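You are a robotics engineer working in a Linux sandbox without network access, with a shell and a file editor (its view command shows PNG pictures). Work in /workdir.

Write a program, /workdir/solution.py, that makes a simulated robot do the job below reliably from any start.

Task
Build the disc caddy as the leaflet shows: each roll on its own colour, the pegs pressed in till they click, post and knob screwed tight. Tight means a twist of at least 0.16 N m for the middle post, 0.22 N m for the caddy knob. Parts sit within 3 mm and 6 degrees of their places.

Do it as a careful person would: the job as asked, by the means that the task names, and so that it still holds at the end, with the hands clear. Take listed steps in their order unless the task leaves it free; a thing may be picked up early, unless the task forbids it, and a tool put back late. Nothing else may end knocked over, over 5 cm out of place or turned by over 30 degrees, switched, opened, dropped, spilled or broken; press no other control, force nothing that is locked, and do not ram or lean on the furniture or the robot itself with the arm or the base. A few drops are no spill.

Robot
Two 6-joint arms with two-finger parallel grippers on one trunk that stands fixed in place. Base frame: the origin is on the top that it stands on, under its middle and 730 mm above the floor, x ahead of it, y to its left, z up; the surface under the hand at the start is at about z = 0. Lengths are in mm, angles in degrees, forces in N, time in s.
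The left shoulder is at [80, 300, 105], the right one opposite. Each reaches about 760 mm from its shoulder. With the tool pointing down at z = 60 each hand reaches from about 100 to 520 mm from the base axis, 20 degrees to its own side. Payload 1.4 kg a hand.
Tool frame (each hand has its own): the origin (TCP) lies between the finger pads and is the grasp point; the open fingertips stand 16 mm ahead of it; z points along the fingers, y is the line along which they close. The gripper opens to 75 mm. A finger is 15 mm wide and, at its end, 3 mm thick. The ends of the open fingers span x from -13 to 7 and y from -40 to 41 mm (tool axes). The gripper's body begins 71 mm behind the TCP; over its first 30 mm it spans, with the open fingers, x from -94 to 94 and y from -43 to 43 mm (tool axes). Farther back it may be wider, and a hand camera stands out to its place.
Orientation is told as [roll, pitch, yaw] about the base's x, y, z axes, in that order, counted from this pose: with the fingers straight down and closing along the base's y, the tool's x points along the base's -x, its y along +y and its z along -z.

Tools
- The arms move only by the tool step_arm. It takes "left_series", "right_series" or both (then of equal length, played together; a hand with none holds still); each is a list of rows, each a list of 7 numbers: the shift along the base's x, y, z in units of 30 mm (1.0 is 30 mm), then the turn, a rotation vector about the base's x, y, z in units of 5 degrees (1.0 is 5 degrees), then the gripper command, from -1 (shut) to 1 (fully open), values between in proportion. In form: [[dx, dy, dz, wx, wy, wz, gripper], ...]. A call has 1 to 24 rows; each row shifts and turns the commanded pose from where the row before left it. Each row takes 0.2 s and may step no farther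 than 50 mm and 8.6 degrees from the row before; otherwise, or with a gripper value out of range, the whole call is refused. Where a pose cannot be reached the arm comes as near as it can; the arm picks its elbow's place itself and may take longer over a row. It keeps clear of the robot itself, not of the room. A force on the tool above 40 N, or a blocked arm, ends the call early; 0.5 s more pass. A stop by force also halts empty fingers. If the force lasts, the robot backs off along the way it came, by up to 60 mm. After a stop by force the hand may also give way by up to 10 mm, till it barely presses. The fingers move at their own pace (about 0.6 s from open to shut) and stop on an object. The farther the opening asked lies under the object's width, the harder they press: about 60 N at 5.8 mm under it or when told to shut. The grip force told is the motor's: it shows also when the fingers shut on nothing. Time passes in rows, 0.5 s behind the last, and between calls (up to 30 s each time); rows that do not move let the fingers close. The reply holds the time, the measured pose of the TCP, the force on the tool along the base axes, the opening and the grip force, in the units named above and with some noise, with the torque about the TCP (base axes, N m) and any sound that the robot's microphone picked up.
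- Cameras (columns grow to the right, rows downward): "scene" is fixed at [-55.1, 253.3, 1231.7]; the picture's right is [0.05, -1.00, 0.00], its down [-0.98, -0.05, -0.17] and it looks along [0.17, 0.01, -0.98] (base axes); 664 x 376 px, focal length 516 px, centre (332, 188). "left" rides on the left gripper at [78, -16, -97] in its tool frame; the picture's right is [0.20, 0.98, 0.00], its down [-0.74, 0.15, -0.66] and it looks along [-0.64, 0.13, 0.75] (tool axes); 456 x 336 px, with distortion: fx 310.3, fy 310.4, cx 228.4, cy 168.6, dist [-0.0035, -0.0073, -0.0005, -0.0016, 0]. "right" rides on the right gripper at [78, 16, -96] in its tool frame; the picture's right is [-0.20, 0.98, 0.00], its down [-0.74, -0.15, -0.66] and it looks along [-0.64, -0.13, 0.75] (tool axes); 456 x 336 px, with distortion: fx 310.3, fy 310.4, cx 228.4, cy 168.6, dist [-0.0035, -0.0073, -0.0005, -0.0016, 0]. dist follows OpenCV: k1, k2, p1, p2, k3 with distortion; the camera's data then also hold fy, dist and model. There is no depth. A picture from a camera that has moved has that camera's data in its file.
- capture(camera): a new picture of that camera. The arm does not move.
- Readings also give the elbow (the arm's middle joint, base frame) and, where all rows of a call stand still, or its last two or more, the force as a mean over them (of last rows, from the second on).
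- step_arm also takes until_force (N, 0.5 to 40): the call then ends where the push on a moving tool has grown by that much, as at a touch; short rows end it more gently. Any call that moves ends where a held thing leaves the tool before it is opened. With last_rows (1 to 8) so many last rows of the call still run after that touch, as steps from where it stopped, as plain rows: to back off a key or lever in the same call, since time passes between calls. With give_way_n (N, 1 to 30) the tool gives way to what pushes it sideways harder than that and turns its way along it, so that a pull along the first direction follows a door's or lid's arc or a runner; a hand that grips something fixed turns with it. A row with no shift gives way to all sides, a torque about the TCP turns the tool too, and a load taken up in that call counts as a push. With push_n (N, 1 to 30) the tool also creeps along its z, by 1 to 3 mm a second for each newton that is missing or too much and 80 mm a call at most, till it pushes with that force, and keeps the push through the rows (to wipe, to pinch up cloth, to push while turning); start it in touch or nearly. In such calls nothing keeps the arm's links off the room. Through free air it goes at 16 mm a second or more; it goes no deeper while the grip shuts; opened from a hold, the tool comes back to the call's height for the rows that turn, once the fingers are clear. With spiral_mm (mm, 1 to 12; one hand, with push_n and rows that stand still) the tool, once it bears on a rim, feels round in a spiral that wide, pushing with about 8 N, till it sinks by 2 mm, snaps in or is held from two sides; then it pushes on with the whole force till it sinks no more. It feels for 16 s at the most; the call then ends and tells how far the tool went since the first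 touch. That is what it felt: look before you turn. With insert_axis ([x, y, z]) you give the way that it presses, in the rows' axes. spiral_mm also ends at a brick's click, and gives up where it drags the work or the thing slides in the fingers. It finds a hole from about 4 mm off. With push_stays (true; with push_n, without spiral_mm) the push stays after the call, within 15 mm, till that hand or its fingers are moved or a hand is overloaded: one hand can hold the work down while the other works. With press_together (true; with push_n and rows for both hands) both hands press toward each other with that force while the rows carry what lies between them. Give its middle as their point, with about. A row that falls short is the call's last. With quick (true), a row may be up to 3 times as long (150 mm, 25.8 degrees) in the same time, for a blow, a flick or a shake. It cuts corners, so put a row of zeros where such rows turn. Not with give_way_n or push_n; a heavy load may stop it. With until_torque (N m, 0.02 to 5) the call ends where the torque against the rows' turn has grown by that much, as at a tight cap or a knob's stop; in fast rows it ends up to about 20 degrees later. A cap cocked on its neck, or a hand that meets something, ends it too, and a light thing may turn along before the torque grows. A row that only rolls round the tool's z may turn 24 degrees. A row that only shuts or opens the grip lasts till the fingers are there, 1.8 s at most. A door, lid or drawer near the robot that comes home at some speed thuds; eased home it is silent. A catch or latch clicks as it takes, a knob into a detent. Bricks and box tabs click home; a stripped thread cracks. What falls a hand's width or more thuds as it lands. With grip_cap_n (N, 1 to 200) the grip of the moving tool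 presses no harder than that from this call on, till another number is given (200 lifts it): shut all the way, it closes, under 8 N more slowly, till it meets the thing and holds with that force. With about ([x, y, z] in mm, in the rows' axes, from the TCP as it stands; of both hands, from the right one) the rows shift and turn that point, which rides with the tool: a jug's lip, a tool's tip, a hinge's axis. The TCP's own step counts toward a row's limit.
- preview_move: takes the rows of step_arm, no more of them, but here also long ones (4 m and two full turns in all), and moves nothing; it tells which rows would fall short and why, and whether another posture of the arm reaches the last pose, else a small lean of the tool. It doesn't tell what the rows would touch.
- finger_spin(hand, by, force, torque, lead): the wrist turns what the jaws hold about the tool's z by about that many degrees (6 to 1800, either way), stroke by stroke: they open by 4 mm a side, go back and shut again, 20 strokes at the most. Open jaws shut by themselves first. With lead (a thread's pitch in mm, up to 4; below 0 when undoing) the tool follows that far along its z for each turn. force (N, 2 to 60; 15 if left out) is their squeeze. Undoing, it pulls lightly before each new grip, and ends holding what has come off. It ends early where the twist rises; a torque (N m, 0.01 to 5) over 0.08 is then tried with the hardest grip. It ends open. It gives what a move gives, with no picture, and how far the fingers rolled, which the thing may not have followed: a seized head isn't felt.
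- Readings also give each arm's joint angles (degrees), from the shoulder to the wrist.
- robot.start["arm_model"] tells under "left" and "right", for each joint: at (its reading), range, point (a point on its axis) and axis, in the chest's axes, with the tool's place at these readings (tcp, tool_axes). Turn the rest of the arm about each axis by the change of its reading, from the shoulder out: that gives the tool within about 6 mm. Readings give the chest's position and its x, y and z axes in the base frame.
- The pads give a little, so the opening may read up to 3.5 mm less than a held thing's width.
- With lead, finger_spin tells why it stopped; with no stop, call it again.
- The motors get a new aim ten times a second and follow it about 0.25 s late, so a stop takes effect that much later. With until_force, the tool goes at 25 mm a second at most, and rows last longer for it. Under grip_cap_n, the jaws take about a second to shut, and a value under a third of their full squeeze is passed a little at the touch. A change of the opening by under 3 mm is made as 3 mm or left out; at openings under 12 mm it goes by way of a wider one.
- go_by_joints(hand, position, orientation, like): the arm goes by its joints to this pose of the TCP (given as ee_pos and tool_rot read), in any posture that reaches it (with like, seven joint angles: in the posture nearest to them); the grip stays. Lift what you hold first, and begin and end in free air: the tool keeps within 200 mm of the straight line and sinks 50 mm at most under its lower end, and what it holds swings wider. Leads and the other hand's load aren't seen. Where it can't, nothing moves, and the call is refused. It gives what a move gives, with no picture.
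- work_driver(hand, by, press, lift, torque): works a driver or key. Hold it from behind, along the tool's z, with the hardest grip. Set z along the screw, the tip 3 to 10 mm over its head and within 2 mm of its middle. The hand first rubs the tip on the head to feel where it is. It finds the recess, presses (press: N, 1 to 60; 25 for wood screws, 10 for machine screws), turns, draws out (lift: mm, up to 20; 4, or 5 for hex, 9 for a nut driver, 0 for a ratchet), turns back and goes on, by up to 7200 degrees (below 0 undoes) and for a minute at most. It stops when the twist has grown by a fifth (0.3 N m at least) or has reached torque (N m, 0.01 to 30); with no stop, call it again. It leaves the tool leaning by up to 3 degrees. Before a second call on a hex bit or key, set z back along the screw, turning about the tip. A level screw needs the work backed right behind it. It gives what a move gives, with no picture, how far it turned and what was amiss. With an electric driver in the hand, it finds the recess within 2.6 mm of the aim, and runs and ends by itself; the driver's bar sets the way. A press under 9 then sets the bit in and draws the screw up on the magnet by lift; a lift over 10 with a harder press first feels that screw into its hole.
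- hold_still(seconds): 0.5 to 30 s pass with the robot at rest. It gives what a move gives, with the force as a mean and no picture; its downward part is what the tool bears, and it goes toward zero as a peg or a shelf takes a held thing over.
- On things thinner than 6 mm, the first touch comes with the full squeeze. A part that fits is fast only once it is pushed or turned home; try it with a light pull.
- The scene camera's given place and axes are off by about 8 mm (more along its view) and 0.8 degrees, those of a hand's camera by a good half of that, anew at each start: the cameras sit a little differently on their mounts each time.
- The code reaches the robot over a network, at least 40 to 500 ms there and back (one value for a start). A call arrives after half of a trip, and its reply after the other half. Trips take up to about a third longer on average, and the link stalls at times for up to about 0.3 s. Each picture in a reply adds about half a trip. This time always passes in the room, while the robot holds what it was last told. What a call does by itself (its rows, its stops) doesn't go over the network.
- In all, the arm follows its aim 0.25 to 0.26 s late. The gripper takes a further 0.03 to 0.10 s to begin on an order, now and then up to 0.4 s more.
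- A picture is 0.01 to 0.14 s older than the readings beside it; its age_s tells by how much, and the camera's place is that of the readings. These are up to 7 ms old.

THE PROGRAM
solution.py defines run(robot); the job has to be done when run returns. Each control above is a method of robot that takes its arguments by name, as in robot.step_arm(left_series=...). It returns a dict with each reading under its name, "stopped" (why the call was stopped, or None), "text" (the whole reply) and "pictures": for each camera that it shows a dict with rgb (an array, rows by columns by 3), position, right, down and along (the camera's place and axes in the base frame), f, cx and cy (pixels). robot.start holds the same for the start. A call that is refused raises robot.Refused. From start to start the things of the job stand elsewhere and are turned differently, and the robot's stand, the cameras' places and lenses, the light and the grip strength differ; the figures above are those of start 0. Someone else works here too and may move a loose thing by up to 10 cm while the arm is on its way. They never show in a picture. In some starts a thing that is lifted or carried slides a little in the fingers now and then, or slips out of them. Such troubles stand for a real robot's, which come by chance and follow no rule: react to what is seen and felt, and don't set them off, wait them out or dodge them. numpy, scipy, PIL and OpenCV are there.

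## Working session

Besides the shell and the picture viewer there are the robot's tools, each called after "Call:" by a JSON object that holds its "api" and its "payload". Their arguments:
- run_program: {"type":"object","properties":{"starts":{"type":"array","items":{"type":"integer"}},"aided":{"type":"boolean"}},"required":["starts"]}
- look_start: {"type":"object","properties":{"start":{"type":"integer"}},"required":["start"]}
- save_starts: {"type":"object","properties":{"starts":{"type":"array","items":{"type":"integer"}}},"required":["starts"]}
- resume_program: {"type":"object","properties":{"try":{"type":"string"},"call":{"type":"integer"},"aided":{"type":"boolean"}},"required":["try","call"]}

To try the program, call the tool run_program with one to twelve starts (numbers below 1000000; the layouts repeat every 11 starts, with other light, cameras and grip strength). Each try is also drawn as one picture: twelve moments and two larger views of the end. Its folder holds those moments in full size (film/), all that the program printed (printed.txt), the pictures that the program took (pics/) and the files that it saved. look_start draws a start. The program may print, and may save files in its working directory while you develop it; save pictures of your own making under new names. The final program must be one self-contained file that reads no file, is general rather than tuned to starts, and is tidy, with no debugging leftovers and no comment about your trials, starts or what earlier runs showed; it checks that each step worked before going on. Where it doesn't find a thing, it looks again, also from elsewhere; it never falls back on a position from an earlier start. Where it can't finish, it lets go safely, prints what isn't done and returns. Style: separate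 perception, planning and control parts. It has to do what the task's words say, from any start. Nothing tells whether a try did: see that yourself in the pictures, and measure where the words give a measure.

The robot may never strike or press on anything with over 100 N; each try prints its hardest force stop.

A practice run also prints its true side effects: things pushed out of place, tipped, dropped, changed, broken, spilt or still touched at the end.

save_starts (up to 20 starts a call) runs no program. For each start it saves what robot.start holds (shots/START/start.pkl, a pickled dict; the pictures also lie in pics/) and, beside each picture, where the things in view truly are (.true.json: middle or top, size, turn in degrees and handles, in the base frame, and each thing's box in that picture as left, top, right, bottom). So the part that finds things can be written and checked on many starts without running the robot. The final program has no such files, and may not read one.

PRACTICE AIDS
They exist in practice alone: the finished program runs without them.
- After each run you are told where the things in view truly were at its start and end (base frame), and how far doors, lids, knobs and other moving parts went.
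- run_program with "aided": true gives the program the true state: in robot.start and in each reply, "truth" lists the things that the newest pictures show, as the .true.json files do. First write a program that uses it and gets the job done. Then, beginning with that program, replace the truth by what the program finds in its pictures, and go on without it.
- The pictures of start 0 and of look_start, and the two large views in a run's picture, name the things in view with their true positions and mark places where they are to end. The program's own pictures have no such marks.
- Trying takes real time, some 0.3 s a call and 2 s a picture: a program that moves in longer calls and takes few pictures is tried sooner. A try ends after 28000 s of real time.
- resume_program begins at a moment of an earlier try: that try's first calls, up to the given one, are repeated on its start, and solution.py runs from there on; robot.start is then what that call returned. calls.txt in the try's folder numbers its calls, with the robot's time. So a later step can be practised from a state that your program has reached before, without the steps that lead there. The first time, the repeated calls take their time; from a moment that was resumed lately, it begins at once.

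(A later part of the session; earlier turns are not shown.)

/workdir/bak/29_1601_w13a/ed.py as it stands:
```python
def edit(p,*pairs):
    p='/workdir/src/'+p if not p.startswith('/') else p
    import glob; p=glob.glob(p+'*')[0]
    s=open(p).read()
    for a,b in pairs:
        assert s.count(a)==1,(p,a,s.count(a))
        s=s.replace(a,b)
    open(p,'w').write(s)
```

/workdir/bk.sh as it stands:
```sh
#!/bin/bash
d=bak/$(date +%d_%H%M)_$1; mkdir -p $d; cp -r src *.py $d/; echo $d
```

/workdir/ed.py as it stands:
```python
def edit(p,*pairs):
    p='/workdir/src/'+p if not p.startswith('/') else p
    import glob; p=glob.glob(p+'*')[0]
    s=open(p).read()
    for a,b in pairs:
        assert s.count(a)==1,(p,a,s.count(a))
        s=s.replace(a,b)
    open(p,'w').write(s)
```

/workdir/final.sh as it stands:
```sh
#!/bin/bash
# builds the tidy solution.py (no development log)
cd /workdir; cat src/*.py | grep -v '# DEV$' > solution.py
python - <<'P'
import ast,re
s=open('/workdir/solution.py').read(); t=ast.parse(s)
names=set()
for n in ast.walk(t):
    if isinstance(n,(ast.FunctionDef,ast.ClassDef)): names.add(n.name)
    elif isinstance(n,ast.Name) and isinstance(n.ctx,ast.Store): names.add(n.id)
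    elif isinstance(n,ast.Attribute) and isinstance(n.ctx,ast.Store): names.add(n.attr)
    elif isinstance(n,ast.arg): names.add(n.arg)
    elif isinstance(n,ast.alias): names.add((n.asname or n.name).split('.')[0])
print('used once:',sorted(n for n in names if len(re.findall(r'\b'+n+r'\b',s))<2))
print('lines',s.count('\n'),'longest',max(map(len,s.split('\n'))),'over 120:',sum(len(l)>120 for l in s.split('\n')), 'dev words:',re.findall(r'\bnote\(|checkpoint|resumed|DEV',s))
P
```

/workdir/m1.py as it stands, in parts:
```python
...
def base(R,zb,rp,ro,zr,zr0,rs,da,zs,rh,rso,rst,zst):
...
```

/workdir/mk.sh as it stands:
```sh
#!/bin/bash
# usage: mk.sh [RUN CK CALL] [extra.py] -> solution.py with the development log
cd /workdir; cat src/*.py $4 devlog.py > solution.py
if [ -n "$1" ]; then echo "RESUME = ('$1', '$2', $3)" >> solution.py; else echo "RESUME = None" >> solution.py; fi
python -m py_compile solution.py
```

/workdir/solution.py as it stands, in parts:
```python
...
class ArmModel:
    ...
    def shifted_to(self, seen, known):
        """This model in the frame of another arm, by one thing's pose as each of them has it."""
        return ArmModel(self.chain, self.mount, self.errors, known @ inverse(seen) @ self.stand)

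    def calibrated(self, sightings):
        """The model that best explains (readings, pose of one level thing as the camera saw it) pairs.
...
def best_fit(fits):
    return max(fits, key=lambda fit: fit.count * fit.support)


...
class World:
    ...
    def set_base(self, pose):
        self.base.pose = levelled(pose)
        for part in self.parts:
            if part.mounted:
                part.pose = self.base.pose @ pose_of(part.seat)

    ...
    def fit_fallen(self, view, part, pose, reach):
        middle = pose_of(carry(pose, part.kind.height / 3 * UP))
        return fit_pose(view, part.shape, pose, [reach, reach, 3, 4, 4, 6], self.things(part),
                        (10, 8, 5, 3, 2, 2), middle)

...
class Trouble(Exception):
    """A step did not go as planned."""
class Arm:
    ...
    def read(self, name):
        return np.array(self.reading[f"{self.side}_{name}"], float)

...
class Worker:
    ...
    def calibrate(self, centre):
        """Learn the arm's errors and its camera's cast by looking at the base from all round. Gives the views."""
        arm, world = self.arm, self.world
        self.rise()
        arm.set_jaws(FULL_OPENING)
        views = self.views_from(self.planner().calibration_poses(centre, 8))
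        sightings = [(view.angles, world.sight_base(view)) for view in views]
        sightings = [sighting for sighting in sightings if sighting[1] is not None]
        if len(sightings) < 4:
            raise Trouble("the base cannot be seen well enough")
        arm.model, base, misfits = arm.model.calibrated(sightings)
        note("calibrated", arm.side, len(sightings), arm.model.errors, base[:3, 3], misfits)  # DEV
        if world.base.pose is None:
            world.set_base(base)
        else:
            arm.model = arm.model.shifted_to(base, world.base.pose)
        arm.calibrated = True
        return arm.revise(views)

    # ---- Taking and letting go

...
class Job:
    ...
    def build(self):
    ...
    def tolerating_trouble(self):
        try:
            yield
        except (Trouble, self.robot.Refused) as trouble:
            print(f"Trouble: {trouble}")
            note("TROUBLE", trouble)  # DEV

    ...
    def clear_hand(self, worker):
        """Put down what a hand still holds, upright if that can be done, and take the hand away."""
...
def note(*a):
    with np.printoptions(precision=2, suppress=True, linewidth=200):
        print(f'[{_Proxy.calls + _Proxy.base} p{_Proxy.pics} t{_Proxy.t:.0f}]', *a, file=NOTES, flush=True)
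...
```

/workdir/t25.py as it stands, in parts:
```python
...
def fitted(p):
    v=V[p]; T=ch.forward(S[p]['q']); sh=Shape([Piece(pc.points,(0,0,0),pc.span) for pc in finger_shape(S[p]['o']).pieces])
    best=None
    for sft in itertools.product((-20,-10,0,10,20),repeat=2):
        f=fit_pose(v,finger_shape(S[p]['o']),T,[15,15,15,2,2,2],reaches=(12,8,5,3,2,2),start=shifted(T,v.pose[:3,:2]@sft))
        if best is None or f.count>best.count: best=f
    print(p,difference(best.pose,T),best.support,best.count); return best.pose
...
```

```bash
cd /workdir && cat src/30_models* src/33_room* | grep -v '# DEV$'
```

```text
# ======================================================================================
# The shapes of the hand and of the kit (origin at the foot of a thing, z up)
# ======================================================================================

# The robot's camera mast, the arms' feet and their plates, as cylinders (x, y, radius, top)
ROBOT_CYLINDERS = [(0, 0, 58, 70), (0, 0, 42, 150), (-35, 0, 45, 280), (-100, 0, 60, 900),
                   (60, 300, 52, 105), (60, -300, 52, 105), *((60, y, 42, 8) for y in (-365, -235, 235, 365))]
UPPER_ARM_RADIUS = 38.0
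WRIST_MOTOR = np.array(list(itertools.product((0, 50, 100), (-33, 33), (-33, 35))), float)
FULL_OPENING = 75.0
PAD = np.array([-1.0, 0.0, 10.0])
# z, least x, greatest x, and the inner and outer face measured from half the opening
FINGER_LEVELS = [(16.2, -4.5, 6.4, 0.1, 2.9), (2.9, -16.6, 6.4, 0.1, 5.2), (-10.8, -29.3, 6.5, 1.0, 7.6),
                 (-28.0, -45.2, 6.6, 2.1, 14.7), (-39.0, -54.0, 7.0, 3.0, 19.5), (-50.0, -73.0, 7.0, 4.0, 24.5),
                 (-56.5, -94.0, 7.0, 4.5, 25.5), (-68.0, -94.0, 7.0, 4.5, 25.5)]
# The ranges of x, y and z of the gripper's body, its camera and the wrist
HAND_BOXES = [((-94, 7), (-43, 43), (-101, -62.5)), ((68, 102), (-32, 32), (-122, -88)),
              ((-75, -13), (-31, 31), (-140, -101)), ((-13, 30), (-14, 14), (-145, -122)),
              ((30, 68), (-22, 22), (-130, -108)), ((-76, -12), (-32, 32), (-195, -140))]


def finger_sections(opening):
    """The fingers as 2 x 2 x 2 arrays of corners, tips first."""
    return [np.array([[[(x, side * (opening / 2 + y), level[0]) for y in level[3:]] for x in level[1:3]]
                      for level in pair])
            for pair in zip(FINGER_LEVELS, FINGER_LEVELS[1:]) for side in (-1, 1)]


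def hand_sections(opening, boxes=HAND_BOXES):
    boxes = [np.array(list(itertools.product(*box)), float).reshape(2, 2, 2, 3) for box in boxes]
    return finger_sections(opening) + boxes


@functools.lru_cache
def hand_points(opening, spacing=20):
    """Points all over the surface of the hand."""
    points = []
    for corners in hand_sections(opening):
        sizes = [np.linalg.norm(np.diff(corners, axis=axis), axis=-1).max() for axis in range(3)]
        blends = [np.linspace([1, 0], [0, 1], int(size / spacing) + 2) for size in sizes]
        grid = np.einsum("ai,bj,ck,ijkd->abcd", *blends, corners)
        skin = np.ones(grid.shape[:3], bool)
        skin[1:-1, 1:-1, 1:-1] = False
        points.append(grid[skin])
    return np.vstack(points)


def finger_shape(opening):
    """The outline of the dark fingers' ends, without their outer rear corners, which are cut away."""
    ends = [corners.reshape(8, 3)[[0, 2, 3, 4, 6, 7]] for corners in finger_sections(opening)[:6]]
    spans = [(3.5, 99), (-10, 2.3), (-27, -11.5)]
    return Shape([Piece(end, tuple(unit([1, 0.9, 0.7])), spans[k // 2]) for k, end in enumerate(ends)])


COLOURS = {"green": (80, 140, 95), "blue": (80, 120, 180), "pink": (190, 135, 140),
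           "white": (190, 195, 205), "yellow": (190, 170, 60)}
TONES = {"green": (4.8, -0.36, 0.11), "blue": (4.85, -0.29, -0.4), "pink": (4.95, 0.25, 0.13),
         "white": (5.2, -0.03, -0.02), "yellow": (4.95, 0.1, 0.68),
         "walnut top": (4.1, 0.15, 0.19), "walnut side": (3.45, 0.29, 0.48),
         "brass top": (4.7, 0.19, 0.85), "brass side": (3.95, 0.38, 1.3), "bore": (3.2, 0.35, 0.7),
         "band": (3.95, 0.26, 0.53), "beech": (4.35, 0.22, 0.45), "under the lid": (4.65, 0.07, 0.15),
         "hole": (3.45, 0.28, 0.56), "table": (4.54, 0.21, 0.445)}

BASE_TOP, SOCKET_TOP, STUD_TOP = 22.0, 34.9, 36.0
THREAD_LEAD = 1.25
POCKETS = {colour: polar(57.8, 72 * k) for k, colour in enumerate(COLOURS)}
SOCKETS = [polar(88.0, 72 * k + side * 15.92) for k in range(5) for side in (-1, 1)]
RACK_HOLES = [np.array([40.0 * k, 24.0 * side, 8.0]) for k in range(-2, 3) for side in (-1, 1)]


def base_shape():
    pieces = [turned_piece([(105.25, 0), (105.25, 21.15)], contrast=unit([1, 0.8, 0.4]), span=(18, 99))]
    from_brass = unit([-0.7, -0.7, 0.5])
    pieces.append(turned_piece([(3.45, BASE_TOP), (3.45, STUD_TOP)], contrast=from_brass))
    for colour, centre in POCKETS.items():
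        to_wood = unit(np.subtract((60, 45, 45), COLOURS[colour]))
        pieces.append(turned_piece([(28.25, 26.2), (28.25, 26.65)], centre, contrast=to_wood))
    for centre in SOCKETS:
        pieces.append(turned_piece([(5.07, SOCKET_TOP)], centre, contrast=unit([1, 0.8, 0.1])))
        pieces.append(turned_piece([(6.75, BASE_TOP), (6.75, SOCKET_TOP)], centre, contrast=from_brass))
    sockets = [(x, y, 6.75, BASE_TOP, SOCKET_TOP) for x, y, _ in SOCKETS]
    return Shape(pieces, [(0, 0, 104, 0, 20.5), *sockets], [(0, 0, 106, 0, 27)])


def base_probe(filled):
    """The colours round the base: its pockets, or the tops of the rolls that stand in them."""
    return Probe.of([pair for colour, centre in POCKETS.items() for pair in rim_pairs(
        *((25, 70) if colour in filled else (28, 26)), range(0, 360, 45), TONES[colour], 7, centre)])


BASE_SHAPE = base_shape()
BASE_EDGE = Probe.of(rim_pairs(105, 21, range(0, 360, 12), TONES["walnut top"], 7))
RACK_SHAPE = Shape([Piece(np.array([(x, y, 18.0) for x in (-100.2, 100.2) for y in (-42.1, 42.1)]))],
                   [(x, 0, 42, 0, 17) for x in (-58, -20, 20, 58)])
HOLE_SHAPE = Shape([Piece(np.array([(x, y, 10.0) for x in (-4.5, 4.5) for y in (-4.5, 4.5)]), unit([1, 0.8, 0.5]))])
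HOLE_PROBE = Probe.of(rim_pairs(5, 10, range(0, 360, 60), TONES["hole"], 4.5))


@dataclass(eq=False)
class Kind:
    """What a sort of part looks like, how it is taken, and how far above its seat it meets the caddy.

    A part with a thread also has the height at which that catches, and the twist that makes it tight."""
    name: str
    shape: Shape
    probe: Probe
    grip_height: float
    grip_width: float
    squeeze: float
    pitches: tuple
    entry: float
    catch: float = 0.0
    tight: float = 0.0

    @property
    def height(self):
        return self.shape.bulk[:, 4].max()

    @property
    def radius(self):
        return self.shape.bulk[:, 2].max()

    def resting(self, axis):
        """Its pose on the table at the origin, standing or else lying along a level axis."""
        return pose_of((1 - axis[2]) * (self.radius * UP - self.height / 3 * axis), frames_along(axis, (1, 1, 1)))


def roll_kind(colour):
    top, side = TONES[colour], np.subtract(TONES[colour], (0.6, 0, 0))
    shape = Shape([turned_piece([(25, 0), (25, 48)])] + [turned_piece([(25, z)]) for z in (17, 31, 48)],
                  [(0, 0, 25, 0, 48)])
    probe = Probe.of(side_pairs(25, (8, 39), side, 4) + rim_pairs(25, 48, range(60, 301, 30), top, 5)
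                     + seam_pairs(25, 24, 39, TONES["band"]) + seam_pairs(25, 39, 24, side)
                     + seam_pairs(25, 9, 24, side))
    return Kind(colour + " roll", shape, probe, 39, 50, 20, (8, 0, 16, 24, 32, -8, 40, -16, -24), 13)


ROLLS = {colour: roll_kind(colour) for colour in COLOURS}
POST = Kind(
    "post",
    Shape([turned_piece([(13.8, 0.7), (13.8, 92.3)]), turned_piece([(13.8, 16.5)]),
           turned_piece([(4, 92), (4, 142.2), (2.8, 143.7)])],
          [(0, 0, 13.8, 0, 92), (0, 0, 4, 92, 143)]),
    Probe.of(side_pairs(14, range(22, 90, 12), TONES["walnut side"], 4) + side_pairs(14, (7,), TONES["brass side"], 4)
             + seam_pairs(14, 7, 22, TONES["brass side"]) + seam_pairs(14, 22, 7, TONES["walnut side"])
             + side_pairs(4, (108, 124), TONES["brass side"], 4)),
    76, 28, 200, (0, 8, 16, 24, 32), 14, 6, 0.16)
PEG = Kind(
    "peg",
    Shape([turned_piece([(6, 10)] + [(6 * math.cos(a), 75 + 6 * math.sin(a)) for a in np.linspace(0, 1.5, 6)])],
          [(0, 0, 4.8, 0, 10), (0, 0, 6, 10, 76), (0, 0, 3, 76, 80)]),
    Probe.of(side_pairs(6, range(18, 76, 8), TONES["beech"], 2.5)
             + [((0, y, 78), (-5, 2 * y, 84), TONES["beech"]) for y in (-2, 0, 2)]),
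    62, 12, 200, (0, 8, 16, 24, 32), 10)
LID = Kind(
    "lid",
    Shape([turned_piece([(103.1, 0), (103.1, 4)]), turned_piece([(19.7, 4.3), (19.7, 25.9)]),
           turned_piece([(19.7, 25.9)]), turned_piece([(4.5, 26)])], [(0, 0, 19.7, 4.3, 26)], [(0, 0, 104, 0, 4)]),
    Probe.of(rim_pairs(104, 4, range(0, 360, 24), TONES["under the lid"], 7)
             + rim_pairs(20, 26, range(90, 271, 30), TONES["beech"], 5)
             + [(polar(30, a) + 4 * UP, polar(20, a) + 15 * UP, TONES["under the lid"]) for a in range(-60, 61, 20)]),
    16, 40, 200, (20, 24, 16, 28, 34, 8, 0), 52)
COLLAR = Kind(
    "collar",
    Shape([turned_piece([(12.6, 0), (12.6, 15.8)]), turned_piece([(5.2, 16)])], [(0, 0, 12.6, 0, 16)]),
    Probe.of(side_pairs(13, (4, 10), TONES["brass side"], 3)
             + rim_pairs(13, 16, range(90, 271, 45), TONES["brass top"], 4)
             + [(polar(13, a) + 6 * UP, polar(19, a), TONES["brass side"]) for a in (-40, 0, 40)]
             + [((0, 0, 16), (0, y, 16), TONES["bore"]) for y in (-9, 9)]),
    12, 25, 200, (20, 24, 16, 28, 34, 8, 0), 26)
KNOB = Kind(
    "knob",
    Shape([turned_piece([(12.2, 0), (12.2, 14)]),
           turned_piece([(14.6, 14), (17.7, 18), (18, 23), (17.4, 31.2), (12.5, 35.2), (5, 37)])],
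          [(0, 0, 12.2, 0, 14), (0, 0, 14.6, 14, 34), (0, 0, 17.4, 18, 31), (0, 0, 8, 30, 36)]),
    Probe.of(side_pairs(18, (20, 26), TONES["walnut side"], 4) + side_pairs(12, (3,), TONES["walnut side"], 4)
             + [(polar(9, a) + 35 * UP, polar(24, a) + 32 * UP, TONES["walnut top"]) for a in range(100, 261, 40)]
             + [(polar(12, a) + 5 * UP, polar(19, a), TONES["walnut side"]) for a in (-40, 0, 40)]),
    25, 36, 200, (20, 24, 16, 28, 34, 8, 0), 12, 8, 0.22)


# ======================================================================================
# Perception: the walls beside the table and the leaflets behind the kit
# ======================================================================================

TABLE_LOW, TABLE_HIGH = (-40.0, -620.0), (620.0, 900.0)
WALL_BEYOND_TABLE, OVERVIEW_DOUBT = 15.0, 25.0
LEAFLET_LEAN, LEAFLET_TOP = 0.55, 290.0


def colour_cast(views):
    """A camera's cast, from the table's wood: the yellower half of what the views show of its top."""
    points = table_spots((100, -450), (450, 600), 6)
    pixels = [view.project(points) for view in views]
    tones = np.vstack([sample(view.tone_image, seen[view.shows(seen)]) for view, seen in zip(views, pixels)])
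    return np.median(tones[tones[:, 2] >= np.median(tones[:, 2])], axis=0) - TONES["table"]


def ground_map(view, xs, ys):
    """For a grid on the table: where the view shows it, where it shows wood, and where paper."""
    points = np.stack(np.broadcast_arrays(xs[:, None], ys[None], 0.0), -1)
    pixels = view.project(points)
    seen = view.shows(pixels) & (view.local(points)[..., 2] > 40)
    light, _, yellow = np.moveaxis(view.tones(pixels), -1, 0)
    return np.array([seen, seen & (yellow > 0.26), seen & (yellow < 0.26) & (light > 4.3)])


class Room:
    """What the arms have to keep off, apart from the things on the table."""

    def __init__(self, overview):
        overview.cast = colour_cast([overview])
        self.left, self.right = (sign * (self.wall_distance(overview, sign) - OVERVIEW_DOUBT) for sign in (1, -1))
        self.ys = np.arange(TABLE_LOW[1], TABLE_HIGH[1], 5.0)
        self.leaflet_foot = np.full(len(self.ys), 2000.0)
        self.berth = 12.0

    @staticmethod
    def wall_distance(overview, sign):
        """Where the table ends on one side. A wall may stand there."""
        distances = np.arange(380.0, 1100.0, 5.0)
        seen, wood, _ = ground_map(overview, np.arange(-40.0, 600.0, 8.0), sign * distances).sum(1)
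        table = np.flatnonzero(wood >= 6)
        if len(table) == 0 or seen[table[-1] + 1:table[-1] + 17].sum() < 500:
            return 2000.0
        return distances[table[-1]] + WALL_BEYOND_TABLE

    def refine_walls(self, views):
        """Measure the walls again in closer views, where these show them."""
        def refined(wall):
            ys = wall + np.sign(wall) * np.arange(-60, 70, 4.0)
            seen, wood, _ = sum(ground_map(view, np.arange(-20.0, 500.0, 8.0), ys).astype(int) for view in views).sum(1)
            table = np.flatnonzero(wood > 0.5 * seen)
            if len(table) == 0 or seen[table[-1] + 1:table[-1] + 4].sum() < 90:
                return wall
            return ys[table[-1]] + np.sign(wall) * WALL_BEYOND_TABLE

        self.left, self.right = refined(self.left), refined(self.right)

    def add_leaflets(self, views, cylinders):
        """Note where the table gives way to large sheets that are none of the known things."""
        xs = np.arange(250.0, 720.0, 5.0)
        seen, wood, paper = sum(ground_map(view, xs, self.ys).astype(int) for view in views)
        sheet = (paper > 0) & (wood < 0.4 * seen) & (self.ys < self.left - 30) & (self.ys > self.right + 30)
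        for x, y, radius, _ in cylinders:
            sheet &= np.hypot(xs[:, None] - x, self.ys - y) > radius + 6
        sheet = cv2.morphologyEx(cv2.medianBlur(sheet.astype(np.uint8), 7), cv2.MORPH_OPEN, np.ones((5, 21)))
        foot = np.where(sheet.any(0), xs[sheet.argmax(0)], 2000.0)
        foot = cv2.erode(foot[None], np.ones((1, 9)))[0]
        self.leaflet_foot = np.minimum(self.leaflet_foot, foot)

    def clearance(self, points):
        x, y, z = points.T
        ahead = np.interp(y, self.ys, self.leaflet_foot) + LEAFLET_LEAN * z - x
        leaflet = np.maximum(ahead / math.hypot(1, LEAFLET_LEAN), z - LEAFLET_TOP)
        return float(min(leaflet.min(), self.left - y.max(), y.min() - self.right)) - self.berth

    def allow_closer(self):
        self.berth = max(self.berth - 6, 0)
```

```bash
cd /workdir && cat src/50_planning* | grep -v '# DEV$'
```

```text
# ======================================================================================
# Planning
# ======================================================================================

KIT_REACH = 600.0
BETWEEN_ARMS, SELF_GUARD = 65.0, 65.0
ROOM_TO_TAKE, ROOM_TO_LET_GO, AMPLE = 16.0, 8.0, 25.0
# Grips on a lying part, told by the pitch that the fingers would have if the part stood
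RIGHTING_PITCHES, CARRYING_PITCHES = (70, 60, -50, -60, 50, -43, -70), (90, -90, 75, -75, 105, -105)


def at_height(pose, height):
    return raised(pose, height - pose[2, 3])


def distance_from_link(points, start, end):
    along = np.clip((points - start) @ (end - start) / length(end - start) ** 2, 0, 1)[:, None]
    return np.linalg.norm(points - start - along * (end - start), axis=1).min()


def distance_from_cylinder(points, x, y, radius, top):
    """The least distance of some points from an upright cylinder; below 0 inside it."""
    side, over = np.hypot(points[:, 0] - x, points[:, 1] - y) - radius, points[:, 2] - top
    gaps = np.sqrt(np.maximum(side, 0) ** 2 + np.maximum(over, 0) ** 2) + np.minimum(np.maximum(side, over), 0)
    return gaps.min(initial=np.inf)


def load_points(shape, held):
    """Points round a held shape, in the tool's axes."""
    return carry(held, [(x, y, z) + polar(radius, angle) for x, y, radius, *heights in shape.bulk
                        for z in heights for angle in np.arange(0, 360, min(45, 600 / radius))])


def grip_of(kind, pitch):
    """The pose in the tool's axes of an upright part that has the pads on its axis."""
    pose = tool_pose(kind.grip_height * UP, 0, pitch)
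    return inverse(shifted(pose, -pose[:3, :3] @ PAD))


def holding(held, foot, yaw):
    """The tool, facing as nearly as it can along yaw, that has a part at the pose foot and at held in its own axes."""
    across = foot[:3, :3].T @ polar(1, yaw + 90)
    return foot @ pose_of(rotation=rot_z(heading(across) - heading(held[1]))) @ inverse(held)


def squared(held):
    """A part's pose in the tool's axes once the pads have centred it."""
    axis = unit(held[:3, 2] * [1, 0, 1])
    return pose_of(held[:3, 3] * [1, 0, 1], np.c_[np.cross([0, 1, 0], axis), [0, 1, 0], axis])


def joint_path(*stations):
    path = []
    for start, goal in zip(stations, stations[1:]):
        path += list(np.linspace(start, goal, int(abs(goal - start).max() / 3) + 2)[1:])
    return path


def straight_path(model, start, goal):
    """Joint readings along the straight line between two tool poses."""
    step = difference(goal, start)
    count = int(max(length(step[:3]) / 15, length(step[3:]) / 5)) + 1
    return [model.angles(nudged(start, step * (k + 1) / count)) for k in range(count)]


def turning_path(model, start, centre, angle):
    """Joint readings for a turn about the vertical through centre."""
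    angles = np.linspace(0, angle, int(abs(angle) / 4) + 2)[1:]
    return [model.angles(swung(start, centre, rot_z(part))) for part in angles]


class Planner:
    """Plans for one arm and its load among what is known, leaving out the things in but."""

    def __init__(self, arm, other, world, load, but):
        self.model, self.allows, self.world, self.but = arm.model, arm.allows, world, but
        self.hand = np.vstack([hand_points(round(arm.opening), 12), load])
        things = world.cylinders(*but)
        self.floor = max(POST.height, *things[:, 3], 0) + 15
        self.other_upper_arm = other.model.links(other.angles)[:2]
        other_arm = np.linspace(other.model.foot, carry(other.tool, (-110, 0, -160)), 5)
        self.cylinders = np.vstack([things, ROBOT_CYLINDERS, [(x, y, 60, 900) for x, y, _ in other_arm]])

    def clearance(self, pose, points):
        """How far points in the tool's axes stay from the things, the room and the robot itself."""
        points, q = carry(pose, points), self.model.angles(pose)
        if q is None:
            return -99.0
        shoulder, elbow, wrist = self.model.links(q)
        own = distance_from_link(points, shoulder, elbow) - UPPER_ARM_RADIUS
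        points = np.vstack([points, carry(wrist, WRIST_MOTOR)])
        other = distance_from_link(points, *self.other_upper_arm) - UPPER_ARM_RADIUS - BETWEEN_ARMS
        least = min(own, other, self.world.room.clearance(points), AMPLE)
        low, high = points.min(0) - AMPLE, points.max(0) + AMPLE
        outside = np.maximum(low[:2] - self.cylinders[:, :2], self.cylinders[:, :2] - high[:2]).max(1)
        for x, y, radius, top in self.cylinders[(outside < self.cylinders[:, 2]) & (self.cylinders[:, 3] > low[2])]:
            least = min(least, distance_from_cylinder(points[points[:, 2] < top + AMPLE], x, y, radius, top))
        return float(least)

    def permitted(self, pose, rise, depth, opening):
        """Whether the robot's own guard lets the tool go from rise above a pose to depth below it."""
        closer = shifted(pose, -polar(3, self.model.bearing(pose[:3, 3])))
        points = carry(raised(closer, -depth), hand_points(FULL_OPENING))
        if all(distance_from_cylinder(points, *fixed) > SELF_GUARD for fixed in ROBOT_CYLINDERS if fixed[3] > 50):
            return True
        return self.allows([raised(closer, rise), raised(closer, -depth)], opening)

    def reachable(self, pose, margin=4.0):
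        """The pose, tipped outward and untwisted about the tool's point as the wrist needs; None if out of reach."""
        axis = polar(1, self.model.bearing(pose[:3, 3]) - 90)
        for tilt in np.arange(0, 56, 1.5):
            tipped = pose_of(pose[:3, 3], turn(axis * tilt) @ pose[:3, :3])
            q = self.model.angles(tipped)
            excess = 0 if q is None else abs(q[5]) - JOINT_RANGE[5, 1] + margin
            if excess > 0:
                untwist = math.copysign(1.3 * excess + 0.5, q[5] * self.model.chain.sign)
                tipped = tipped @ pose_of(rotation=rot_z(untwist))
                q = self.model.angles(tipped)
            if joint_margin(q) >= margin:
                return tipped
        return None

    def above(self, pose):
        """The lowest reachable pose over this one at which hand and load are above all things."""
        for _ in range(12):
            tipped = self.reachable(pose)
            lack = 0 if tipped is None else self.floor - carry(tipped, self.hand)[:, 2].min()
            if lack < 1:
                break
            pose = raised(pose, lack + 1)
        return tipped

    def leads_to(self, over, pose):
        """Whether a higher pose is clear and needs little tipping."""
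        return over is not None and length(difference(over, pose)[3:]) < 33 and self.clearance(over, self.hand) > 1

    def highest(self, pose, rise):
        """The highest pose, up to rise over this one, that leads to it."""
        options = (self.reachable(raised(pose, height)) for height in np.arange(rise, 0, -12))
        return next((option for option in options if self.leads_to(option, pose)), pose)

    def lookout(self, lens, pose):
        """A pose somewhat over this one, low enough for the camera to have much of the base in its picture."""
        view = copy.copy(lens)
        for rise in (38, 26, 14):
            over = self.highest(pose, rise)
            view.pose = over @ self.model.mount
            if len(outline(view, self.world.caddy_shape, self.world.base.pose).points) > 200:
                break
        return over

    def gate(self, pose):
        """The pose over this one that is above all things, or else as high as the arm gets there."""
        over = self.above(pose)
        return over if self.leads_to(over, pose) else self.highest(pose, 150)

    def upright_path(self, pose, start, goal):
        """Joint readings on the vertical through a pose from one height of the tool to another."""
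        heights = np.linspace(start, goal, int(abs(goal - start) / 12) + 2)[1:]
        poses = [self.reachable(at_height(pose, height), 2.0) for height in heights]
        return [None if pose is None else self.model.angles(pose) for pose in poses]

    def crossing(self, first, last):
        """A short path of joint readings between two high poses that keeps well clear, else the clearest, or None.

        Near a tight end it is enough to draw away from what is close."""
        ground, model = self.model.foot * [1, 1, 0], self.model
        stations = [model.angles(first), model.angles(last)]
        ends = [(first, self.clearance(first, self.hand) - 1), (last, max(self.clearance(last, self.hand) - 1, 0))]

        def room_at(pose):
            clearance = self.clearance(pose, self.hand)
            leaving = any(clearance > least + length((pose - end)[:3, 3]) / 10 for end, least in ends)
            return AMPLE if leaving else clearance

        @functools.cache
        def room(one, other):
            return min(room_at(model.tool(q)) for q in joint_path(stations[one], stations[other])[::2])

        if room(0, 1) > 12:
            return joint_path(*stations)
        vias = [self.above(tool_pose(ground + polar(reach, bearing) + self.floor * UP, bearing))
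                for bearing in range(-90, 91, 20) for reach in (210, 290)]
        stations += [model.angles(via) for via in vias if via is not None]
        chains = [(0, *stops, 1) for count in range(3)
                  for stops in itertools.permutations(range(2, len(stations)), count)]
        chains.sort(key=lambda chain: sum(length((stations[i] - stations[k]) * [2, 1, 1, 0.5, 0.5, 0.3]) + 10
                                          for i, k in zip(chain, chain[1:])))
        for wanted in (12, 6, 1):
            for chain in chains:
                if all(room(*edge) > wanted for edge in zip(chain, chain[1:])):
                    return joint_path(*(stations[k] for k in chain))
        return None

    def route(self, start, goal):
        """Three legs of joint readings: up from start, across above the things, and down to goal. Or None."""
        first, last = self.gate(start), self.gate(goal)
        across = self.crossing(first, last)
        if across is None:
            return None
        return (self.upright_path(start, start[2, 3], first[2, 3]) if first[2, 3] > start[2, 3] + 1 else [], across,
                self.upright_path(goal, last[2, 3], goal[2, 3]) if last[2, 3] > goal[2, 3] + 1 else [])

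    def overhead(self, spot, yaw, pitch, margin=25.0):
        """A pose with the fingers above all things at a spot, or None if it is too close to anything."""
        pose = self.reachable(tool_pose((spot[0], spot[1], self.floor + margin), yaw, pitch))
        clear = pose is not None and self.clearance(pose, hand_points(FULL_OPENING)) > margin - 10
        return pose if clear else None

    def viewing_pose(self, lens, part, yaw):
        """A pose above all things, facing along yaw if it can, from which the camera sees a part past the fingers."""
        view, hand = copy.copy(lens), hand_points(FULL_OPENING)
        for swing, distance in itertools.product((0, -35, 35, -70, 70, -110, 110, 180), range(0, 200, 15)):
            pose = self.above(tool_pose(part.position - polar(distance, yaw + swing), yaw + swing))
            if pose is not None:
                view.pose = pose @ self.model.mount
                pixels = view.project(carry(part.pose, np.outer(np.linspace(0, part.kind.height, 4), UP)))
                framed = pixels[:, 1].min() > 50 and abs(pixels - view.centre).max() < 150
                if framed and view.shows(pixels).all() and self.clearance(pose, hand) > 8:
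                    return pose
        return None

    def parking_pose(self):
        """High up, and swung outward as far as the room allows."""
        foot, sign = self.model.foot, self.model.chain.sign
        poses = [self.reachable(tool_pose(foot + polar(190, sign * bearing) + 160 * UP, sign * bearing, 20))
                 for bearing in range(45, -30, -5)]
        return next((pose for pose in poses if self.clearance(pose, hand_points(FULL_OPENING)) > 20), poses[-1])

    def survey_poses(self, lens, count, spots=None):
        """Poses from which the hand's camera sees the spots, or the table round this arm, from two sides."""
        foot, room = self.model.foot, self.world.room
        middle = foot if self.world.base.pose is None else self.world.base.position
        if spots is None:
            spots = table_spots((50, room.right), (520, room.left - 40), 30)
            spots = spots[self.world.free(spots, *self.world.things())]
            spots = spots[np.maximum(spans(spots, foot), spans(spots, middle)) < KIT_REACH]
        options, view = [], copy.copy(lens)
        stances = [(190, 0), (190, 14), (260, 14)]
        for bearing, yaw, (reach, pitch) in itertools.product(range(-90, 91, 15), range(-100, 101, 50), stances):
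            pose = self.overhead(foot + polar(reach, bearing), bearing + yaw, pitch)
            if pose is not None and length((pose[:3, 3] - middle)[:2]) < KIT_REACH:
                view.pose = pose @ self.model.mount
                ends = [spots, spots + 70 * UP]
                seen = np.all([view.shows(view.project(points), 20) for points in ends], axis=0)
                distance = np.linalg.norm(spots - view.eye, axis=1)
                options.append((pose, seen * np.clip(1.6 - distance / 560, 0, 1)))
        chosen, need = [], np.ones(len(spots))
        while options and len(chosen) < count:
            pose, gain = options.pop(int(np.argmax([gain @ need for _, gain in options])))
            chosen.append(pose)
            need *= 1 - 0.8 * gain
        return sorted(chosen, key=lambda pose: self.model.bearing(pose[:3, 3]))

    def calibration_poses(self, centre, count):
        """Poses as unlike as can be, from which the camera sees the whole base between the open fingers."""
        model, bearing, options = self.model, self.model.bearing(centre), []
        for yaw, distance, pitch in itertools.product(range(-90, 91, 15), range(50, 351, 25), (0, 15, 30)):
            spot = centre - polar(distance, bearing + yaw)
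            pose = self.overhead(spot, bearing + yaw, pitch) if spot[0] < centre[0] + 20 else None
            if pose is not None:
                x, y, depth = carry(inverse(pose @ model.mount), centre + BASE_TOP * UP)
                if abs(x / depth) < 0.25 and -0.3 < y / depth < -0.05:
                    options.append((model.angles(pose), pose, depth))
        options = [option for option in options if option[2] < min(depth for *_, depth in options) + 110]
        chosen = [min(options, key=lambda option: abs(option[0][5]) + option[2])] if options else []
        while 0 < len(chosen) < count:
            chosen.append(max(options, key=lambda option: min(
                length((option[0] - other[0]) * [1, 1, 1, 1, 1, 0.4]) for other in chosen)))
        return [pose for _, pose, _ in sorted(chosen, key=lambda option: option[0][5])]

    def grasp_merit(self, kind, held, place, yaw, rise, room, rival=-99.0):
        """How good it is to hold a part so at a place and to move it straight up by rise; below 0 by what it lacks.

        The reckoning ends early where it cannot beat the merit of a rival."""
        pose, foot, hand = holding(held, place, yaw), place[:3, 3], hand_points(kind.grip_width + room, 5)
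        margin = min(self.model.margin(raised(pose, height)) for height in (0, rise)) - 2.5
        if margin < 0:
            return margin - 2
        failed = any(length(step[:2]) < 40 and length(step[3:]) < 20
                     for step in (difference(pose, setback) for setback in self.world.setbacks))
        merit = 25 + min(margin, 6) - abs(yaw - self.model.bearing(foot)) / 30 - 15 * failed
        if merit + 12 <= rival:
            return merit
        clearance, over_table = self.clearance(pose, hand) - 2, carry(pose, hand)[:, 2].min() - 1.5
        if min(clearance, over_table) < 0:
            return min(clearance, over_table)
        merit += min(clearance, 12)
        if merit <= rival:
            return merit
        eye, middle = carry(pose, self.model.mount[:3, 3]), carry(place, np.outer([0.05, 0.3, 0.6], kind.height * UP))
        near = [thing for thing in self.world.things(*self.but) if length(thing.position - foot) < 220]
        return merit - 4 * np.mean(np.any([thing.shape.blocks(thing.pose, middle, eye, 3) for thing in near], axis=0))

    def best_yaw(self, kind, held, place, rise, room, depth=4.0):
        """The merit and the yaw of the best way to hold a part at a place."""
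        yaws = [self.model.bearing(place[:3, 3]) + twist for twist in sorted(range(-130, 131, 5), key=abs)]
        yaws = [yaw for yaw in yaws if abs(polar(1, yaw + 90) @ place[:3, 2]) < 0.05]
        while True:
            best = (-99.0, 0.0)
            for yaw in yaws:
                best = max(best, (self.grasp_merit(kind, held, place, yaw, rise, room, best[0]), yaw))
            if best[0] < -2 or self.permitted(holding(held, place, best[1]), rise, depth, kind.grip_width + room):
                return best
            yaws.remove(best[1])

    def taking(self, part, held):
        return self.best_yaw(part.kind, held, part.pose, 15, ROOM_TO_TAKE)

    @functools.cache
    def taking_merit(self, part, pitch):
        return self.taking(part, grip_of(part.kind, pitch))[0]

    def giving(self, kind, held, foot):
        if foot[2] < 1:
            return self.best_yaw(kind, held, pose_of(foot), 15, ROOM_TO_LET_GO)
        return self.best_yaw(kind, held, pose_of(foot), kind.entry + 5, ROOM_TO_LET_GO, 18 if kind is PEG else 4)

    def widest_stroke(self, kind, held, foot):
        """The first and the last yaw of the widest clockwise turn that the hand can give a part."""
        def free(yaw):
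            return (self.grasp_merit(kind, held, pose_of(foot), yaw, 2, ROOM_TO_TAKE) > 0
                    and self.permitted(holding(held, pose_of(foot), yaw), 2, 2, kind.grip_width + ROOM_TO_TAKE))

        yaws = self.model.bearing(foot) + np.arange(105, -106, -7.5)
        runs = [list(run) for good, run in itertools.groupby(yaws, free) if good]
        return max(((run[0], run[-1]) for run in runs), key=lambda ends: ends[0] - ends[1], default=(0, 0))

    def best_strokes(self, kind, foot):
        """The grip with which a part is best screwed down, and the first and the last yaw of its strokes."""
        options = [(pitch, *self.widest_stroke(kind, grip_of(kind, pitch), foot)) for pitch in kind.pitches]
        pitch, first, last = max(options, key=lambda option: (option[1] - option[2]) * (1 - option[0] / 60))
        return grip_of(kind, pitch), first, last

    def best_grip(self, part, goal):
        """The grip with which a part is best taken and stood upright at goal, or None."""
        kind, best, rank = part.kind, None, 0.0
        for k, pitch in enumerate(RIGHTING_PITCHES if part.lying else kind.pitches):
            grip, merit = grip_of(kind, pitch), self.taking_merit(part, pitch)
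            if merit - 1.5 * k > rank:
                merit = min(merit, self.giving(kind, grip, goal)[0])
            if merit - 1.5 * k > rank:
                best, rank = grip, merit - 1.5 * k
        return best

    def turning_round(self, part, spots):
        """How to lay a fallen part where it can be stood up: the grip, its new pose and the tool's. Or None."""
        kind = part.kind
        merits = {pitch: self.taking_merit(part, pitch) for pitch in CARRYING_PITCHES}
        least = max(min(max(merits.values()) - 1, 0), -4)
        grips = [grip_of(kind, pitch) for pitch, merit in merits.items() if merit > least]
        for spot, angle in itertools.product(spots, range(0, 360, 30)):
            laid = replace(part, pose=shifted(kind.resting(polar(1, angle)), spot))
            if not self.world.ground(laid.cylinders, kind.radius + 12, part).any():
                for grip in grips:
                    merit, yaw = self.taking(laid, grip)
                    if merit > 0 and self.best_grip(laid, spot) is not None:
                        return grip, laid.pose, holding(grip, raised(laid.pose, -2), yaw)
        return None

    def free_spots(self, part, taker):
        """Places among the kit's own things with room for a part, those handy for this arm and one at taker first."""
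        spots = self.world.kit_area(20.0)
        things = np.vstack([self.world.cylinders(part), ROBOT_CYLINDERS])
        room = (spans(spots[:, None], things) - things[:, 2]).min(1) - part.kind.radius
        strain = np.max([abs(spans(spots, foot) - 330) for foot in (self.model.foot, taker)], 0)
        cost = strain - 4 * np.minimum(room, 40)
        return [spots[k] for k in np.argsort(cost) if room[k] > 15]
```

```bash
cd /workdir && python - <<'P'
from ed import edit
edit('80',("""    try:
        with job.tolerating_trouble():
            job.build()
    finally:
        for worker in (job.builder, job.helper):
            job.clear_hand(worker)
""","""    try:
        job.build()
    except Exception as trouble:
        print(f"Stopped: {trouble}")
    for worker in (job.builder, job.helper):
        job.clear_hand(worker)
"""))
edit('80',("""        raise Trouble("giving up after too many attempts at one step")""","""        raise Trouble("too many attempts at one step")"""))
edit('60',("""# Control
# ====""","""# Control: moving one arm
# ===="""))
P
cat devlog.py | head -60; ./final.sh; tail -25 solution.py; grep -n -i -E "start [0-9]|trial|run [0-9]|earlier|debug|open\(|pickle|truth" solution.py; python -m pyflakes solution.py 2>&1 | head
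```

```text
# ---- development log (not part of the final program)
import pickle as _pk, traceback as _tb, time as _time
LOG = []
NOTES = open('notes.txt', 'w')
def note(*a):
    with np.printoptions(precision=2, suppress=True, linewidth=200):
        print(f'[{_Proxy.calls + _Proxy.base} p{_Proxy.pics} t{_Proxy.t:.0f}]', *a, file=NOTES, flush=True)
def peaks(scores, spots, apart, count):
    """The indices of the best spots that lie apart."""
    scores, found = scores.copy(), []
    while len(found) < count and scores.max() > 0:
        found.append(int(scores.argmax()))
        scores[np.linalg.norm(spots - spots[found[-1]], axis=1) < apart] = 0
    return found
class _Proxy:
    calls = 0; pics = 0; t = 0; base = 0
    def __init__(s, r): s._r = r
    def __getattr__(s, n):
        a = getattr(s._r, n)
        if not callable(a) or isinstance(a, type): return a
        def f(**k):
            _Proxy.calls += 1
            r = a(**k); _Proxy.t = r.get('time', _Proxy.t)
            if n == 'capture': _Proxy.pics += 1
            LOG.append(dict(kind=n, n=_Proxy.calls, pic=_Proxy.pics, args=k, r={x: y for x, y in r.items() if x != 'pictures'},
                            meta={c: {x: y for x, y in p.items() if x != 'rgb'} for c, p in (r.get('pictures') or {}).items()}))
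            ex = [l for l in r.get('text', '').split('\n') if l and not l.startswith(('left_', 'right_', 'chest', 'time', 'left joints', 'right joints', 'stops so far'))]
            if n != 'capture' and (ex or r.get('stopped')): note('  !', n, ex)
            return r
        return f
_look = Arm.look
def _logged_look(self):
    v = _look(self); v.index = _Proxy.pics
    LOG.append(dict(kind='view', pic=v.index, side=self.side, angles=v.angles, pose=v.pose.copy(), opening=self.opening, mount=self.model.mount, errors=self.model.errors))
    return v
Arm.look = _logged_look
_fit_pose = fit_pose
def fit_pose(view, shape, pose, *a, **k):
    f = _fit_pose(view, shape, pose, *a, **k)
    names = {id(x.shape): x.name for x in [POST, PEG, LID, COLLAR, KNOB, *ROLLS.values()]}; names[id(BASE_SHAPE)] = 'base'; names[id(RACK_SHAPE)] = 'rack'
    if hasattr(view, 'index'):
        name = names.get(id(shape), 'base' if shape.pieces[0] is BASE_SHAPE.pieces[0] else 'rack')
        LOG.append(dict(kind='fit', pic=view.index, name=name, cam=view.pose.copy(), prior=pose.copy(), pose=f.pose.copy(), support=f.support, count=f.count,
                        px=outline(view, shape, f.pose, a[1] if len(a) > 1 else k.get('others', ()), 4).pixels.astype(np.float16)))
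    return f
_run = run
def run(robot):
    t0 = _time.time()
    try: _run(_Proxy(robot))
    except Exception:
        note(_tb.format_exc()); print(_tb.format_exc()[-120:])
        import gc
        for o in gc.get_objects():
            if type(o) is Job: checkpoint(o, 'crash'); break
    finally:
        note('real', _time.time() - t0, 'cpu', _time.process_time())
        _pk.dump((robot.start, LOG), open('log.pkl', 'wb'))
def checkpoint(job, name, **extra):
used once: []
lines 2329 longest 120 over 120: 0 dev words: []
    def clear_hand(self, worker):
        """Put down what a hand still holds, upright if that can be done, and take the hand away."""
        with self.tolerating_trouble():
            worker.back_off()
            if worker.part is not None:
                self.set_aside(worker)
        if worker.part is not None:
            for spot in worker.planner().free_spots(worker.part, worker.arm.model.foot)[:ATTEMPTS]:
                with self.tolerating_trouble():
                    worker.lay_down(tool_pose(spot + 20 * UP, worker.arm.model.bearing(spot)))
                    break
        with self.tolerating_trouble():
            worker.park()


def run(robot):
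    job = Job(robot)
    try:
        job.build()
    except Exception as trouble:
        print(f"Stopped: {trouble}")
    for worker in (job.builder, job.helper):
        job.clear_hand(worker)
    left = [part.kind.name for step in job.world.steps for part in step if not part.mounted]
    print("Not done: " + ", ".join(left) if left else "The caddy is built.")
1053:        trials = [[self.fit_fallen(view, part, pose, 8) for view in views] for _, pose in guesses[:10]]
1054:        evidence = [sum(fit.count for fit in fits if fit.support > 0.8) for fits in trials]
1055:        pose = best_fit(trials[np.argmax(evidence)]).pose
1646:        """Bring earlier views up to date with the model."""
python3.13: No module named pyflakes
```

```bash
cd /workdir && python - <<'P'
import ast,re,glob,numpy as np
s=open('solution.py').read(); t=ast.parse(s)
for f in ast.walk(t):
    if isinstance(f,ast.FunctionDef):
        st={n.id for n in ast.walk(f) if isinstance(n,ast.Name) and isinstance(n.ctx,ast.Store)}|{a.arg for a in ast.walk(f) if isinstance(a,ast.arg)}
        ld={n.id for n in ast.walk(f) if isinstance(n,ast.Name) and isinstance(n.ctx,ast.Load)}
        u=st-ld-{'_','self'}
        if u: print(f.name,u)
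M=[]
for p in sorted(glob.glob('runs/0[4-6]*/notes.txt')):
    for l in open(p):
        if ' calibrated ' in l:
            m=re.findall(r'\[([^\[\]]*)\]',l)
            v=np.array(m[-1].split(),float); M.append((np.median(v),np.sort(v)[-2],v.max(),len(v),p))
M.sort(key=lambda m:-m[0]); print(len(M),[m for m in M[:5]])
M.sort(key=lambda m:-m[1]); print([m for m in M[:5]])
M.sort(key=lambda m:-m[2]); print([m for m in M[:5]])
print(np.percentile([m[0] for m in M],[50,90,99]), min(m[3] for m in M))
P
```

```text
calibrate {'misfits'}
142 [(np.float64(4.74), np.float64(11.68), np.float64(22.67), 8, 'runs/042_start26/notes.txt'), (np.float64(4.08), np.float64(8.7), np.float64(11.43), 8, 'runs/062_start125/notes.txt'), (np.float64(4.0), np.float64(7.8), np.float64(20.27), 8, 'runs/044_start46/notes.txt'), (np.float64(3.765), np.float64(11.14), np.float64(53.2), 8, 'runs/048_start81/notes.txt'), (np.float64(3.01), np.float64(5.33), np.float64(6.04), 8, 'runs/045_start53/notes.txt')]
[(np.float64(4.74), np.float64(11.68), np.float64(22.67), 8, 'runs/042_start26/notes.txt'), (np.float64(3.765), np.float64(11.14), np.float64(53.2), 8, 'runs/048_start81/notes.txt'), (np.float64(4.08), np.float64(8.7), np.float64(11.43), 8, 'runs/062_start125/notes.txt'), (np.float64(4.0), np.float64(7.8), np.float64(20.27), 8, 'runs/044_start46/notes.txt'), (np.float64(2.275), np.float64(5.7), np.float64(34.58), 8, 'runs/060_start101/notes.txt')]
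[(np.float64(3.765), np.float64(11.14), np.float64(53.2), 8, 'runs/048_start81/notes.txt'), (np.float64(2.2), np.float64(4.01), np.float64(37.24), 8, 'runs/042_start25/notes.txt'), (np.float64(2.275), np.float64(5.7), np.float64(34.58), 8, 'runs/060_start101/notes.txt'), (np.float64(2.04), np.float64(5.69), np.float64(31.1), 8, 'runs/062_start123/notes.txt'), (np.float64(4.74), np.float64(11.68), np.float64(22.67), 8, 'runs/042_start26/notes.txt')]
[1.655  2.6345 4.0472] 5
```

```bash
cd /workdir && python - <<'P'
from ed import edit
edit('70',("""        arm.model, base, misfits = arm.model.calibrated(sightings)
        note("calibrated", arm.side, len(sightings), arm.model.errors, base[:3, 3], misfits)  # DEV
        if world.base.pose is None:
            world.set_base(base)
        else:
            arm.model = arm.model.shifted_to(base, world.base.pose)
        arm.calibrated = True
""","""        model, base, misfits = arm.model.calibrated(sightings)
        note("calibrated", arm.side, len(sightings), model.errors, base[:3, 3], misfits)  # DEV
        if np.median(misfits) > 10:
            raise Trouble("the views of the base do not agree")
        if world.base.pose is None:
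            world.set_base(base)
        else:
            model = model.shifted_to(base, world.base.pose)
        arm.model, arm.calibrated = model, True
"""))
edit('35',("""        trials = [[self.fit_fallen(view, part, pose, 8) for view in views] for _, pose in guesses[:10]]
        for (score, pose), fits in zip(guesses, trials):""","""        fitted = [[self.fit_fallen(view, part, pose, 8) for view in views] for _, pose in guesses[:10]]
        for (score, pose), fits in zip(guesses, fitted):"""),
("""for fit in fits if fit.support > 0.8) for fits in trials]
        pose = best_fit(trials[np.argmax(evidence)]).pose""","""for fit in fits if fit.support > 0.8) for fits in fitted]
        pose = best_fit(fitted[np.argmax(evidence)]).pose"""))
P
./mk.sh && timeout 500 python3 fake.py 3,9 2>&1 | tail -5; ./final.sh; ./bk.sh w13_final1; cp solution.py bak/solution_final1.py; md5sum solution.py
```

```text
3 t 919 calls 445 pv 88 cpu 44 {'joint': (1.8, 'green roll', 126), 'hand': (8.1, 'collar', 397), 'load': (8.0, 'peg', 275)}
9 t 1101 calls 512 pv 151 cpu 56 {'joint': (1.8, 'peg', 300), 'hand': (1.5, 'knob', 469, ('[260, 47, 104, 118]', [158.0, -75.0, 30.0], 'pick>sink_to')), 'load': (-8.0, 'post', 66, ('room', [415.0, 1.0, 118.0], 'start_thread>bring>go'))}
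used once: []
lines 2331 longest 120 over 120: 0 dev words: []
bak/29_1634_w13_final1
82705a875e1eae2659ebeef17c42577c  solution.py
```

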